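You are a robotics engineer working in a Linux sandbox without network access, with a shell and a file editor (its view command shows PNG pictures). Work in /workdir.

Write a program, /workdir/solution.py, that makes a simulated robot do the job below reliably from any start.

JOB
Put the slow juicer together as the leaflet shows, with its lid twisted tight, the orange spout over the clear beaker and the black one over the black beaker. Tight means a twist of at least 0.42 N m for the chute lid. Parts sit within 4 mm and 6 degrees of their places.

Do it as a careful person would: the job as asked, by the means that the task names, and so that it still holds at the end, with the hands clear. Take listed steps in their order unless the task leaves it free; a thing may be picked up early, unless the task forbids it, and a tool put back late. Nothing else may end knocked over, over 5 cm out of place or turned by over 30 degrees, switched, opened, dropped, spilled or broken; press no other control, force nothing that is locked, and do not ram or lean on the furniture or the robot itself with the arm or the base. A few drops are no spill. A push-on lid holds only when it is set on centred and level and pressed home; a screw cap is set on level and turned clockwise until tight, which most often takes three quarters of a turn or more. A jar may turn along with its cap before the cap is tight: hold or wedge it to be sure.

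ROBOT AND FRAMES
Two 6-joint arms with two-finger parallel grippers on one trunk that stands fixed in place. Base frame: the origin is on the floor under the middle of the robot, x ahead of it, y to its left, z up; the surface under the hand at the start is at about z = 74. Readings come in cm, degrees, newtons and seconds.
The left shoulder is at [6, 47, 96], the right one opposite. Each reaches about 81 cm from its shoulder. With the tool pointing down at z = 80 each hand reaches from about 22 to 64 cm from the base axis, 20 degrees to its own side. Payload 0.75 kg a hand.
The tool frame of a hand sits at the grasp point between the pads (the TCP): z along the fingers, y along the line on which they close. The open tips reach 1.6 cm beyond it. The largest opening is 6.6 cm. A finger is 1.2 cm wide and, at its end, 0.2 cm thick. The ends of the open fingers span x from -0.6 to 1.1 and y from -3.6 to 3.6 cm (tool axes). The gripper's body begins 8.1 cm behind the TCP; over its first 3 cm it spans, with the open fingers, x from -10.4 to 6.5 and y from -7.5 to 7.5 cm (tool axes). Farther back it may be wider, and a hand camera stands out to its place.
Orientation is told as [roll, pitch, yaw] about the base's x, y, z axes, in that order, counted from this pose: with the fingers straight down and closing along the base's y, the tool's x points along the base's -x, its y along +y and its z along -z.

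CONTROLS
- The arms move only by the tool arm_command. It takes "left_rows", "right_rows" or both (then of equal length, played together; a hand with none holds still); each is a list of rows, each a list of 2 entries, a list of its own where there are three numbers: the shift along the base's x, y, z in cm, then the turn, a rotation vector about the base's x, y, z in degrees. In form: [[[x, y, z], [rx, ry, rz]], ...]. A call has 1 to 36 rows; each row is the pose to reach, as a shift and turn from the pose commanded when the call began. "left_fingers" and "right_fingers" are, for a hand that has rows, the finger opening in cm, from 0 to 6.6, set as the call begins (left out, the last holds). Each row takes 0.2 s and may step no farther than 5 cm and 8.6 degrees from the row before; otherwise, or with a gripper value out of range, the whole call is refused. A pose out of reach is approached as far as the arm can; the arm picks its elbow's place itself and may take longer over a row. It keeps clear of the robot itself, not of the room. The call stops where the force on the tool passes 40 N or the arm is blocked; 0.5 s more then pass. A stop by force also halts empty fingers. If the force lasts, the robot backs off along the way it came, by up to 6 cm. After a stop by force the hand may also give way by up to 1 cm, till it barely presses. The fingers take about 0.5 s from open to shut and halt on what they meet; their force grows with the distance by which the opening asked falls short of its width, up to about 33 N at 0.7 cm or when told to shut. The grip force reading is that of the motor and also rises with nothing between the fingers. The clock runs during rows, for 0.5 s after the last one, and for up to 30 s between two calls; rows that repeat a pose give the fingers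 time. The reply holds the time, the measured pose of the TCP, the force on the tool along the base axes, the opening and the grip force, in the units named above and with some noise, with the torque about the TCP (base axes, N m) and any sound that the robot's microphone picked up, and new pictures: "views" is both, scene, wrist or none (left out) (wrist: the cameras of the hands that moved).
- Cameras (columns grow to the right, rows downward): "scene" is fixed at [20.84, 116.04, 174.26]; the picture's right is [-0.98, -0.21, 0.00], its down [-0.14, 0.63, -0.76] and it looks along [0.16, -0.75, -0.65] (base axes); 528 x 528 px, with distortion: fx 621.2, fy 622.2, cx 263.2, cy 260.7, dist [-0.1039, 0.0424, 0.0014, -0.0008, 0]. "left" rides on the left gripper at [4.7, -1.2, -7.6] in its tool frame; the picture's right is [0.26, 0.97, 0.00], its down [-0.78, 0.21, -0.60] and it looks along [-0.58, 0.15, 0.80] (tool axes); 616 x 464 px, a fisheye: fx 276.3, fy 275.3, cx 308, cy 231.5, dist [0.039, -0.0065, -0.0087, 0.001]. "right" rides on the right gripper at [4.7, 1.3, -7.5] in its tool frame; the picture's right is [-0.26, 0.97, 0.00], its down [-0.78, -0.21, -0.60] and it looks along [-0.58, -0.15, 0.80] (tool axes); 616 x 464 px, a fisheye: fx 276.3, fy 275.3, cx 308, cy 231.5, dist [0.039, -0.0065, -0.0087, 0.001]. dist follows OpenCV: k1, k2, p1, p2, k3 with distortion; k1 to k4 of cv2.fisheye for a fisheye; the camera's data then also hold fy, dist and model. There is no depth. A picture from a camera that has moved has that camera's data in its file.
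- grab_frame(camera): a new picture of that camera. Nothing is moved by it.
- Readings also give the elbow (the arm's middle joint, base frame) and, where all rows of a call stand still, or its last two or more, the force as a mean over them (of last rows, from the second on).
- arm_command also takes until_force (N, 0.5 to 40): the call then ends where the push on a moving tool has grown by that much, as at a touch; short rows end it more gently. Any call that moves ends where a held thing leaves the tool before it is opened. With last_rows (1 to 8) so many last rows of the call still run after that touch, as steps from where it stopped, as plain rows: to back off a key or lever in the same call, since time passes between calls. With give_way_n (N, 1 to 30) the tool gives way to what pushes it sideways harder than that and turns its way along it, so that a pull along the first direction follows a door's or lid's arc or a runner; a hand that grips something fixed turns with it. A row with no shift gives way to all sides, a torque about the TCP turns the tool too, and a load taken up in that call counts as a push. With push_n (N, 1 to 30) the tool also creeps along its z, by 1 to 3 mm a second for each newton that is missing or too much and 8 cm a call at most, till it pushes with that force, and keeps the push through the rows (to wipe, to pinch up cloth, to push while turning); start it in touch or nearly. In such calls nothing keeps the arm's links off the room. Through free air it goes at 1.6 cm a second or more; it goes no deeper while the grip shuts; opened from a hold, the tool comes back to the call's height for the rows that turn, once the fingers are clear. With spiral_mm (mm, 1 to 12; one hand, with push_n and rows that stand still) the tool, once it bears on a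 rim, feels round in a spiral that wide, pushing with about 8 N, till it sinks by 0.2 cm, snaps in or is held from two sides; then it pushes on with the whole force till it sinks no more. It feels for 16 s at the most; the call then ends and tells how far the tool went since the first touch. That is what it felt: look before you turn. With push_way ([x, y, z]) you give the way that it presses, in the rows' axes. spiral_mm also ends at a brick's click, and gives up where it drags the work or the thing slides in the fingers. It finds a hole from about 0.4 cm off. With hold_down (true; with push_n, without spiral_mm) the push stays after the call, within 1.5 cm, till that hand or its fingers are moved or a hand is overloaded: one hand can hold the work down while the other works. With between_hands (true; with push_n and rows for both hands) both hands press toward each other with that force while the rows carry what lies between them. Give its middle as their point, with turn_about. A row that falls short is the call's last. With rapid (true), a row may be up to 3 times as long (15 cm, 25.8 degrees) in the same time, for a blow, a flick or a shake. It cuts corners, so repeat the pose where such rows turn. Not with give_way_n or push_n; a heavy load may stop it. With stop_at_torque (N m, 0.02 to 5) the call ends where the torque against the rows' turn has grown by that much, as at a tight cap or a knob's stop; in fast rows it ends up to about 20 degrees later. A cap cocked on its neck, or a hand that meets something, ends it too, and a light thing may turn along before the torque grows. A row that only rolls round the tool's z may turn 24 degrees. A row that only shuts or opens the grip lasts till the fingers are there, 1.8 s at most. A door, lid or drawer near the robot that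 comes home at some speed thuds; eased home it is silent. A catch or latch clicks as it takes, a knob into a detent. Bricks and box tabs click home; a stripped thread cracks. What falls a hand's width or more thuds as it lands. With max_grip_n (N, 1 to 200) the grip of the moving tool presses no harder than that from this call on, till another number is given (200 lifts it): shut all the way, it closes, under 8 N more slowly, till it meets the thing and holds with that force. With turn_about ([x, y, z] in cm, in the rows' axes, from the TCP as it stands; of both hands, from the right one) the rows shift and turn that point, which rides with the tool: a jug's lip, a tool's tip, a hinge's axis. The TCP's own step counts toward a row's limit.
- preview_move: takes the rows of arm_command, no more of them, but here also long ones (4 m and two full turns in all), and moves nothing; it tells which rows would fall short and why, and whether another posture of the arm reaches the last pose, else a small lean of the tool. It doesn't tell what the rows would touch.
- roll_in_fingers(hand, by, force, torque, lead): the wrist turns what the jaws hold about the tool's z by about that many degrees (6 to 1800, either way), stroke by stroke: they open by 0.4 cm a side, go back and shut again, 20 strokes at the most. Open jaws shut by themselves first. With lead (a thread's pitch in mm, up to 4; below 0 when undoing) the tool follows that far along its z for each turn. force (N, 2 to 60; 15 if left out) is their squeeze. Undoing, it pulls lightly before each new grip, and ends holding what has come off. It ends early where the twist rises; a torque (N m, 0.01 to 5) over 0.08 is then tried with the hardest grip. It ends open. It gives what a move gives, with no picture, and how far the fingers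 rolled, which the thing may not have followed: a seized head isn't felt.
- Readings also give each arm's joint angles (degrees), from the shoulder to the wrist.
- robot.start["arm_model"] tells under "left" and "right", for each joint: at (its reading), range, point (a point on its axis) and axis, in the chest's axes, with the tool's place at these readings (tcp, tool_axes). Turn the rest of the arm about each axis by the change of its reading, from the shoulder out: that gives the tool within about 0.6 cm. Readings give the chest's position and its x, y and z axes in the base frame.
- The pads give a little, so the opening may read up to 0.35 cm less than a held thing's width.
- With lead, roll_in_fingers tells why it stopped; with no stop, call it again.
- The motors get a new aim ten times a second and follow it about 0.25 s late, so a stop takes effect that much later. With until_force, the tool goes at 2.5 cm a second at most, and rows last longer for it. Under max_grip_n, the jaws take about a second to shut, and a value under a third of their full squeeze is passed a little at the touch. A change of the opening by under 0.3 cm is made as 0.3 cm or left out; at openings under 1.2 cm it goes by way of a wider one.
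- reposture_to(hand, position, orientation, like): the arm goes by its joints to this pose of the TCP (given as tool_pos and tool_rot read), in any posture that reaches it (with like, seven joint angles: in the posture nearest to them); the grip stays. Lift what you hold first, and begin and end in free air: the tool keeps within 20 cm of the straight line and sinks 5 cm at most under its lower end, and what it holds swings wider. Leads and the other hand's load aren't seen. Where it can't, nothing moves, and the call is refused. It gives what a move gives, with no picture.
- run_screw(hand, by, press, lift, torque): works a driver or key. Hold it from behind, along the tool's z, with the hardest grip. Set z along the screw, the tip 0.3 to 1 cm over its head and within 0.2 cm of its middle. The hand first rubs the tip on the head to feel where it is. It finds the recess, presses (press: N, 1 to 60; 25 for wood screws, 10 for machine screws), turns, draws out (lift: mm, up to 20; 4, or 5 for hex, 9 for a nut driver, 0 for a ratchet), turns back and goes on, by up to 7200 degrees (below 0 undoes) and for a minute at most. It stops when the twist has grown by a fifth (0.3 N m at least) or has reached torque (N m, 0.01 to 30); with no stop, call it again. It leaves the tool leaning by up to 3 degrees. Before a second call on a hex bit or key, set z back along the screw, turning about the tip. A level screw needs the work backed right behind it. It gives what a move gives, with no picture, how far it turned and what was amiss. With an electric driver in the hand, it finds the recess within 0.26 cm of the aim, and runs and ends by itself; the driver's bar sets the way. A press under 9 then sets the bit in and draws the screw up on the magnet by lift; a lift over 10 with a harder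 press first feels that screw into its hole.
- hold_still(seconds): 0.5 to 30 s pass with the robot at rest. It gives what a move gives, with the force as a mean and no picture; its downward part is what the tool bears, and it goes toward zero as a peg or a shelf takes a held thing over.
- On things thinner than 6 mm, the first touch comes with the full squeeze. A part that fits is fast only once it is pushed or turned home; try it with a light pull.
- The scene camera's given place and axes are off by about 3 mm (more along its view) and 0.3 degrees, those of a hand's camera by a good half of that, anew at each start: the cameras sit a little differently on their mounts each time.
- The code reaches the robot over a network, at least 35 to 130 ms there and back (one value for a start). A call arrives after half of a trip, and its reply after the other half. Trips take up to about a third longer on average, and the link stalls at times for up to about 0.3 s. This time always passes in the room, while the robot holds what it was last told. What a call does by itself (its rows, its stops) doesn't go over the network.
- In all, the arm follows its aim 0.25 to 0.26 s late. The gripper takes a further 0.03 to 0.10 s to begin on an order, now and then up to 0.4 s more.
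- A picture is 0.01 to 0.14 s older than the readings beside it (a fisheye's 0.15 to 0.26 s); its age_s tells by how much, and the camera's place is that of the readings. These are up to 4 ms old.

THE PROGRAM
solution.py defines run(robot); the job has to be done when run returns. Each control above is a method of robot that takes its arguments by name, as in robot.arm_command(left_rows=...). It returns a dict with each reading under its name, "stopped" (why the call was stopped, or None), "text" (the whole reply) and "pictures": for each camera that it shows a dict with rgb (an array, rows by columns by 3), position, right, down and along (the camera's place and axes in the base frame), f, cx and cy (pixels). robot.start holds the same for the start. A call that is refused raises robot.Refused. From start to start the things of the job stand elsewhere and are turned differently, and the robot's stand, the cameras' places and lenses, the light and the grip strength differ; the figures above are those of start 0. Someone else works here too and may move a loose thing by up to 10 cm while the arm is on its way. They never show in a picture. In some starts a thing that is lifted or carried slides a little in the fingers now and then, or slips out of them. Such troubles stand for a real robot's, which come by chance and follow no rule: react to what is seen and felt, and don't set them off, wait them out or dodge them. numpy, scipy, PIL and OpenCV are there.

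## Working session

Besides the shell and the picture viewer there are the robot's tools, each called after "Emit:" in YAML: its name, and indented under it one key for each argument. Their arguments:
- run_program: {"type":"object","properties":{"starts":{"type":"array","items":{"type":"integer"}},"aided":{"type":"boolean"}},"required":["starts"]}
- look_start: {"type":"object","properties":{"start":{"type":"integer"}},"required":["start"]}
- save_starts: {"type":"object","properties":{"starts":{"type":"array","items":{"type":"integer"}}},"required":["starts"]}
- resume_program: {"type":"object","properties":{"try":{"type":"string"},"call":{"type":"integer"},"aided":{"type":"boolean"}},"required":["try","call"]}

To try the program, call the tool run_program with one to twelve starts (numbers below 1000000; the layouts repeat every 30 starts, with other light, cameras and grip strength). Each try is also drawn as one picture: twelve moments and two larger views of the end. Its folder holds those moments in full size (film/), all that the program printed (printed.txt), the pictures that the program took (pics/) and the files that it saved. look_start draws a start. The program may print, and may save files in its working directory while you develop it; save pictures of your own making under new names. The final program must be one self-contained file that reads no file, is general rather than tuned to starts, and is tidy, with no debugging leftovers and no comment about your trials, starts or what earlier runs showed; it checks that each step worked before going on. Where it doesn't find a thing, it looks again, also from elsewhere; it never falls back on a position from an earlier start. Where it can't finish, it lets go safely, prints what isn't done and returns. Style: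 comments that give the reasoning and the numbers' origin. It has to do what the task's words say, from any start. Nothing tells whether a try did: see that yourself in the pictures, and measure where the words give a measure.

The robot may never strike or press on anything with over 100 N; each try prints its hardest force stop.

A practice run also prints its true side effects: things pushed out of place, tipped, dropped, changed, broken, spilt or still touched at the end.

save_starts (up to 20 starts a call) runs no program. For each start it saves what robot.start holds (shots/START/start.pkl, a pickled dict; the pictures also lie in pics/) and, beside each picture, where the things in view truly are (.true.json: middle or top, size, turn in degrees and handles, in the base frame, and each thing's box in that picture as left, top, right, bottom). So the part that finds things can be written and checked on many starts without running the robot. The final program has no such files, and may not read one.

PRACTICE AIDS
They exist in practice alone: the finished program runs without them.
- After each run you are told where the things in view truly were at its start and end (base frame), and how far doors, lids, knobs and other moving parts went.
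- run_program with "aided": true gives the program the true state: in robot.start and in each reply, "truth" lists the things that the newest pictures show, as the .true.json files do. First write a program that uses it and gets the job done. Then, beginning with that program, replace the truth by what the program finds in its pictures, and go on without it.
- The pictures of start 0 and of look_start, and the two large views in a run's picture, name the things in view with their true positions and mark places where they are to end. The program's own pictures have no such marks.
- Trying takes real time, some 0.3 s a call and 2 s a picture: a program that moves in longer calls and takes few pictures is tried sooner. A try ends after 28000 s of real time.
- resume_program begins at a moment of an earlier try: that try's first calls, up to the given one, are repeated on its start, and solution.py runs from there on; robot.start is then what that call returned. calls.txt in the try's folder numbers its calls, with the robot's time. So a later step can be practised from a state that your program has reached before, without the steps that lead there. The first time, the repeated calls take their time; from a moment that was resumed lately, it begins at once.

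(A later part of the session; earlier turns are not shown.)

View /workdir/v/h1.png

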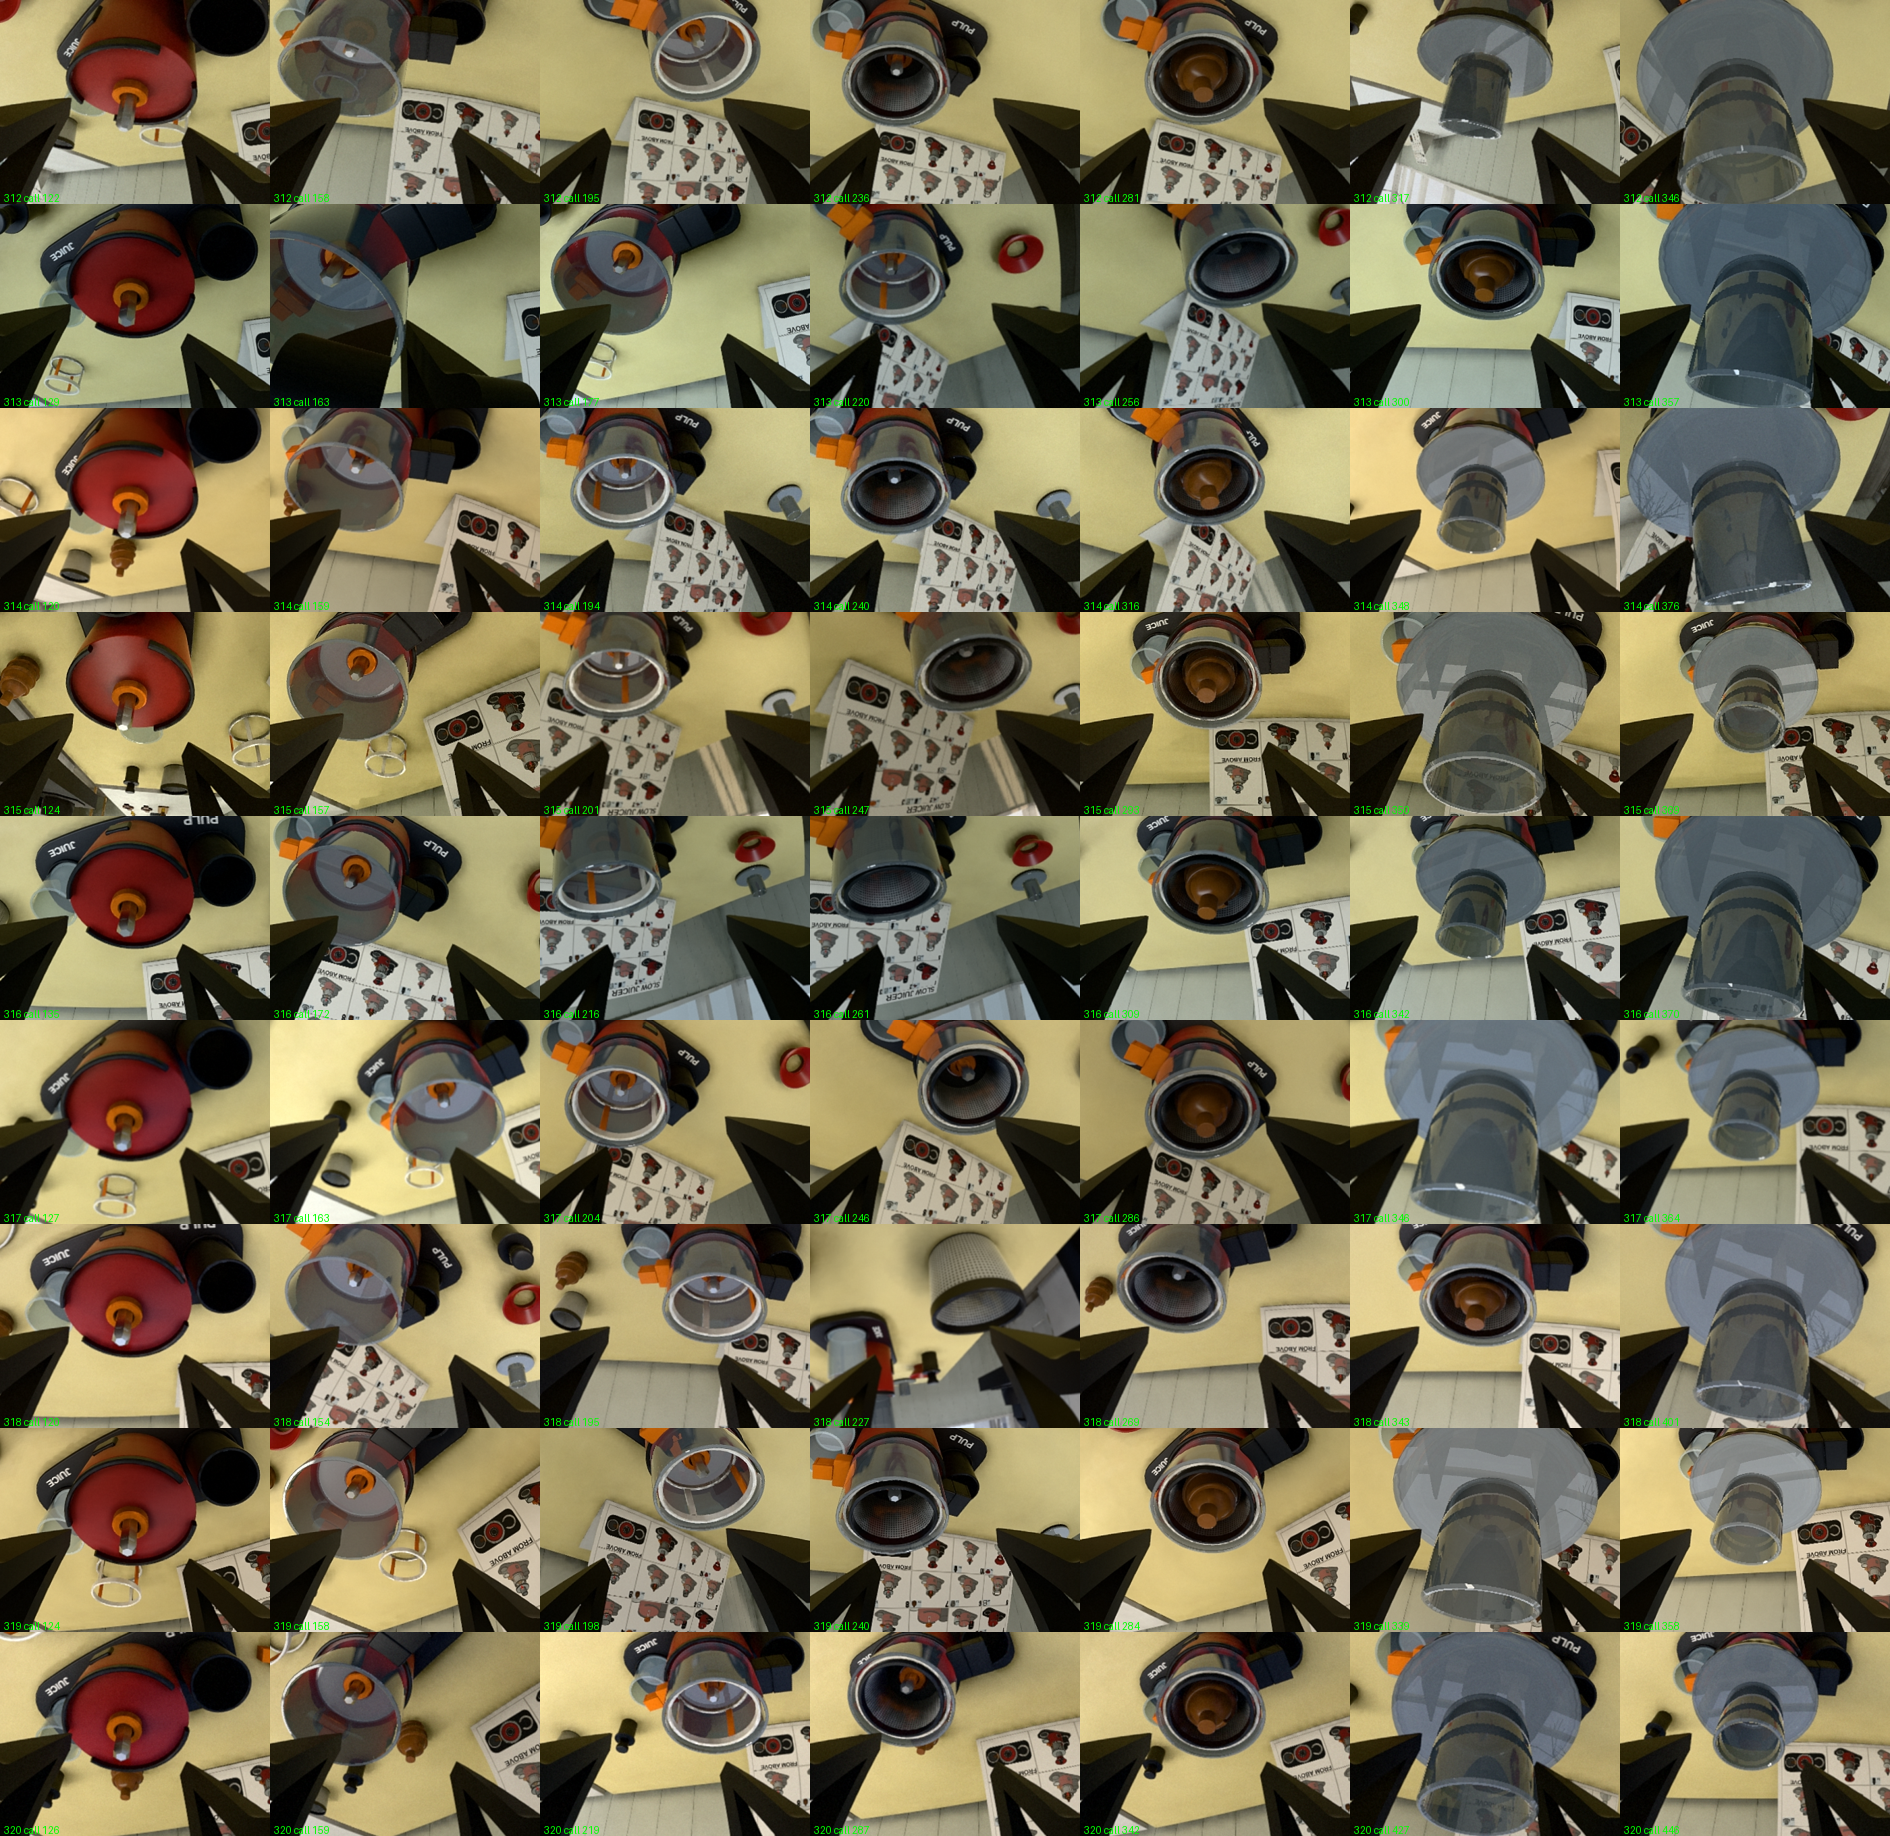

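View /workdir/v/h2.png

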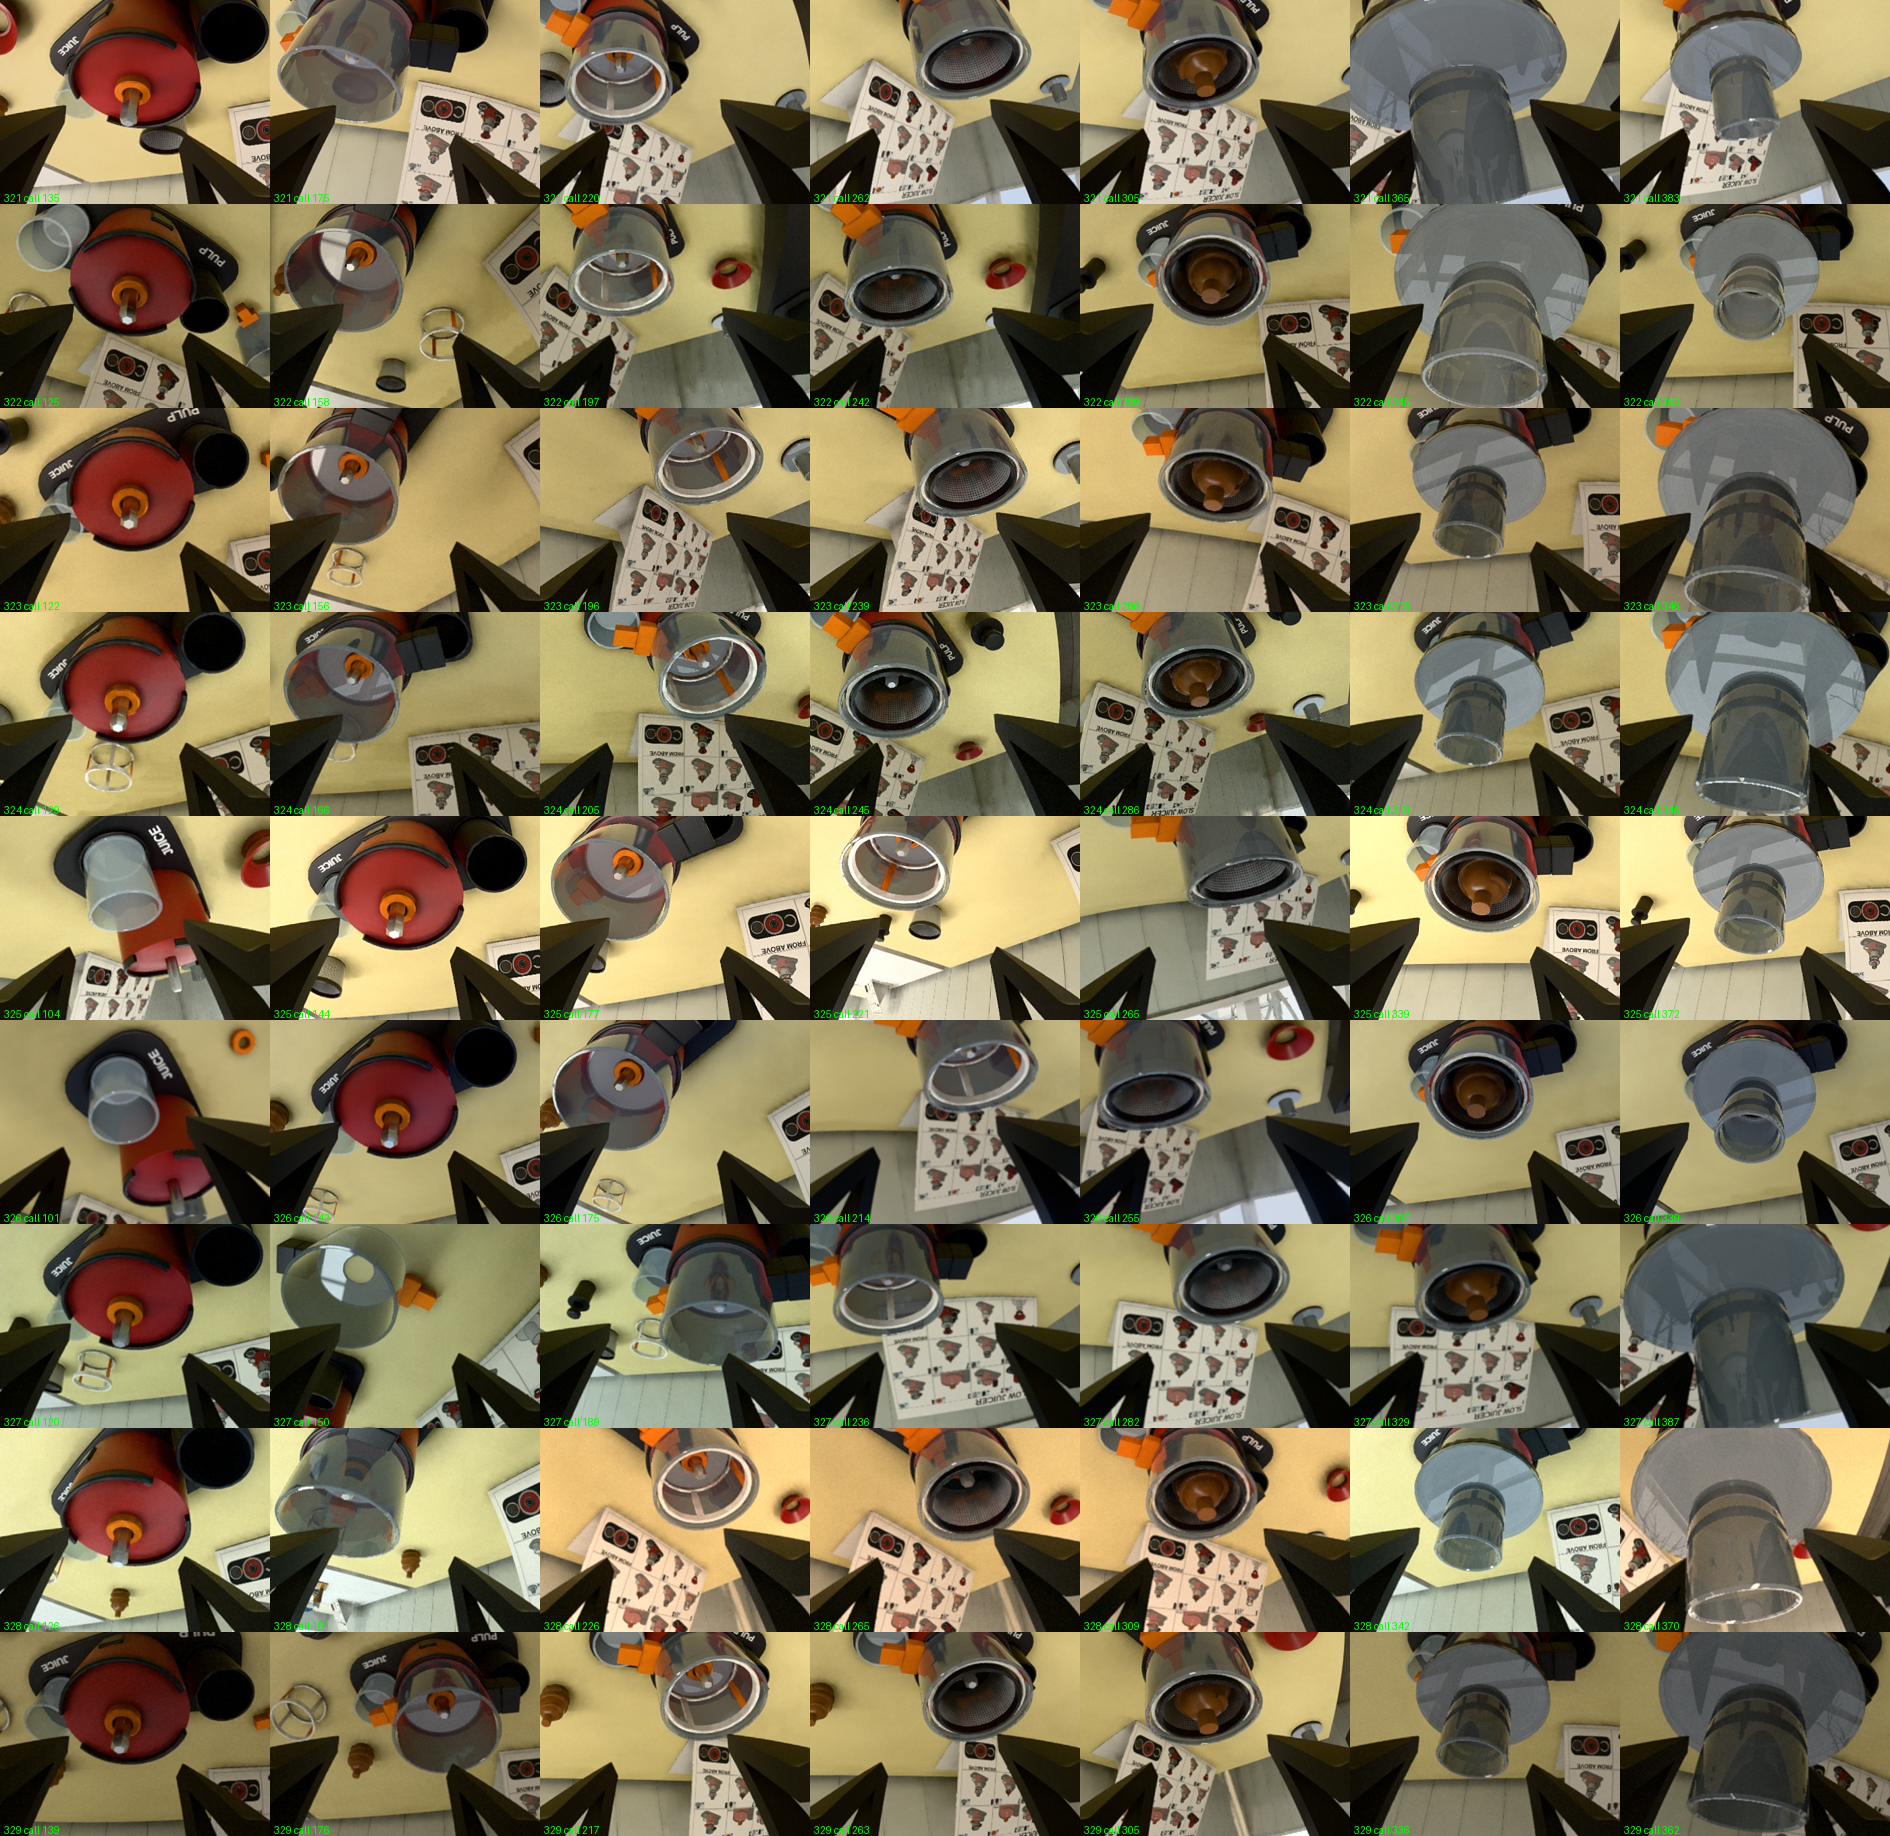

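```bash
cd /workdir; md5sum solution.py runs/04[456]_start*/solution.py | cut -c1-32 | sort | uniq -c; cat runs/04[456]_start*/printed.txt | sed 's/stopped in row.*hand): //' | cut -c1-90 | sort | uniq -c; grep -l "left the tool" runs/04[456]_start*/printed.txt | wc -l; grep -l "has moved\|not where it was" runs/04[456]_start*/printed.txt | wc -l
```

```text
     31 c300a48759a52145ecf26b222a6826e1
      1 Trying again: the cage has moved
      1 Trying again: the cage is not where it was
      2 Trying again: the funnel is not where it was
      2 Trying again: the juice beaker has moved
      2 Trying again: the left hand did not get there: the held thing left the tool; the commanded
      1 Trying again: the pulp beaker has moved
      1 Trying again: the right hand can't reach there
      3 Trying again: the right hand did not get there: the held thing left the tool; the commande
      2 Trying again: the strainer has moved
4
9
```

View /workdir/runs/046_start328/film.png

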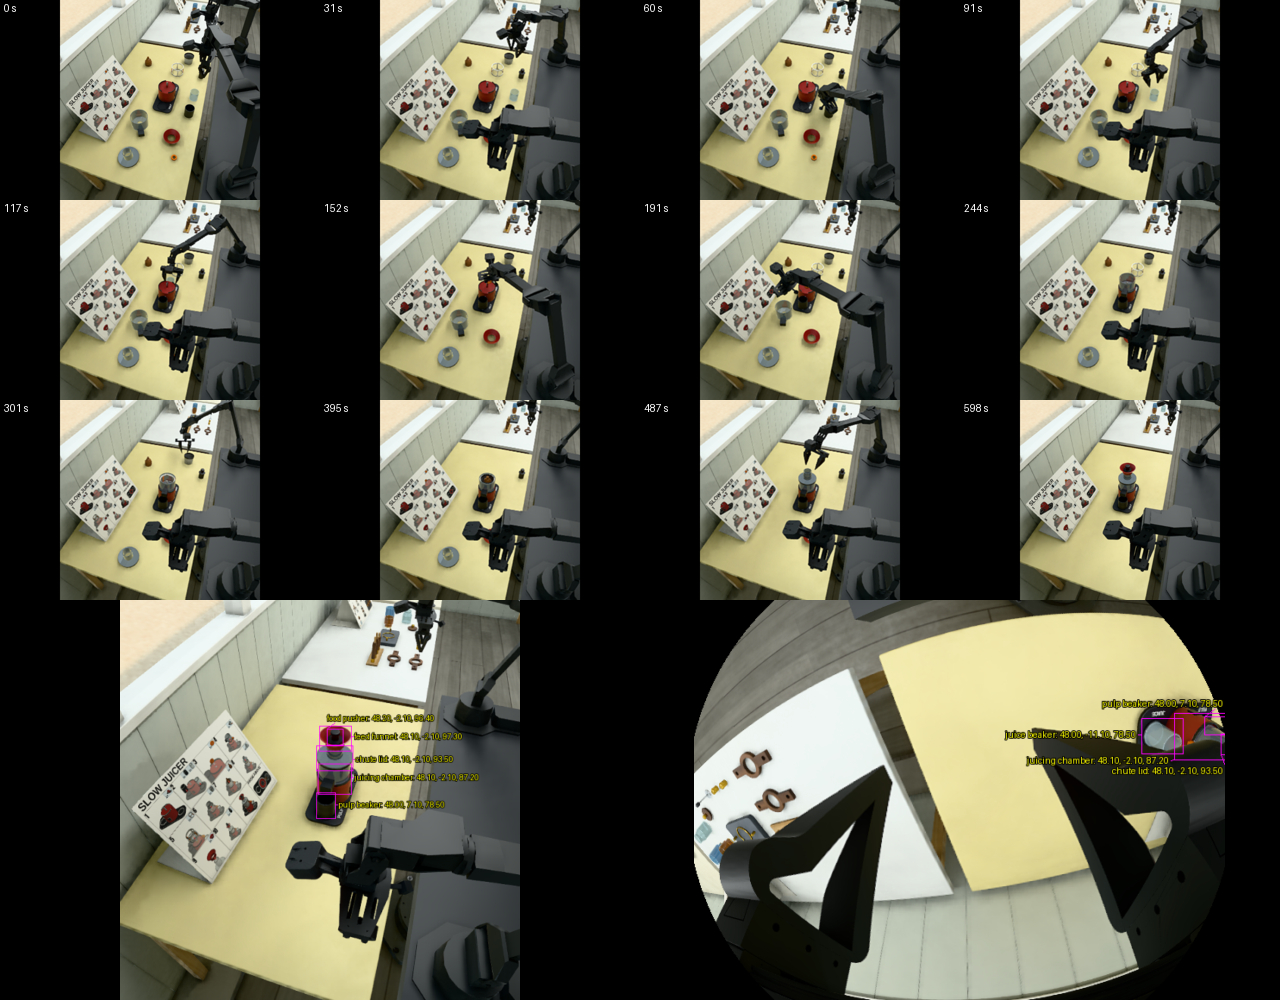

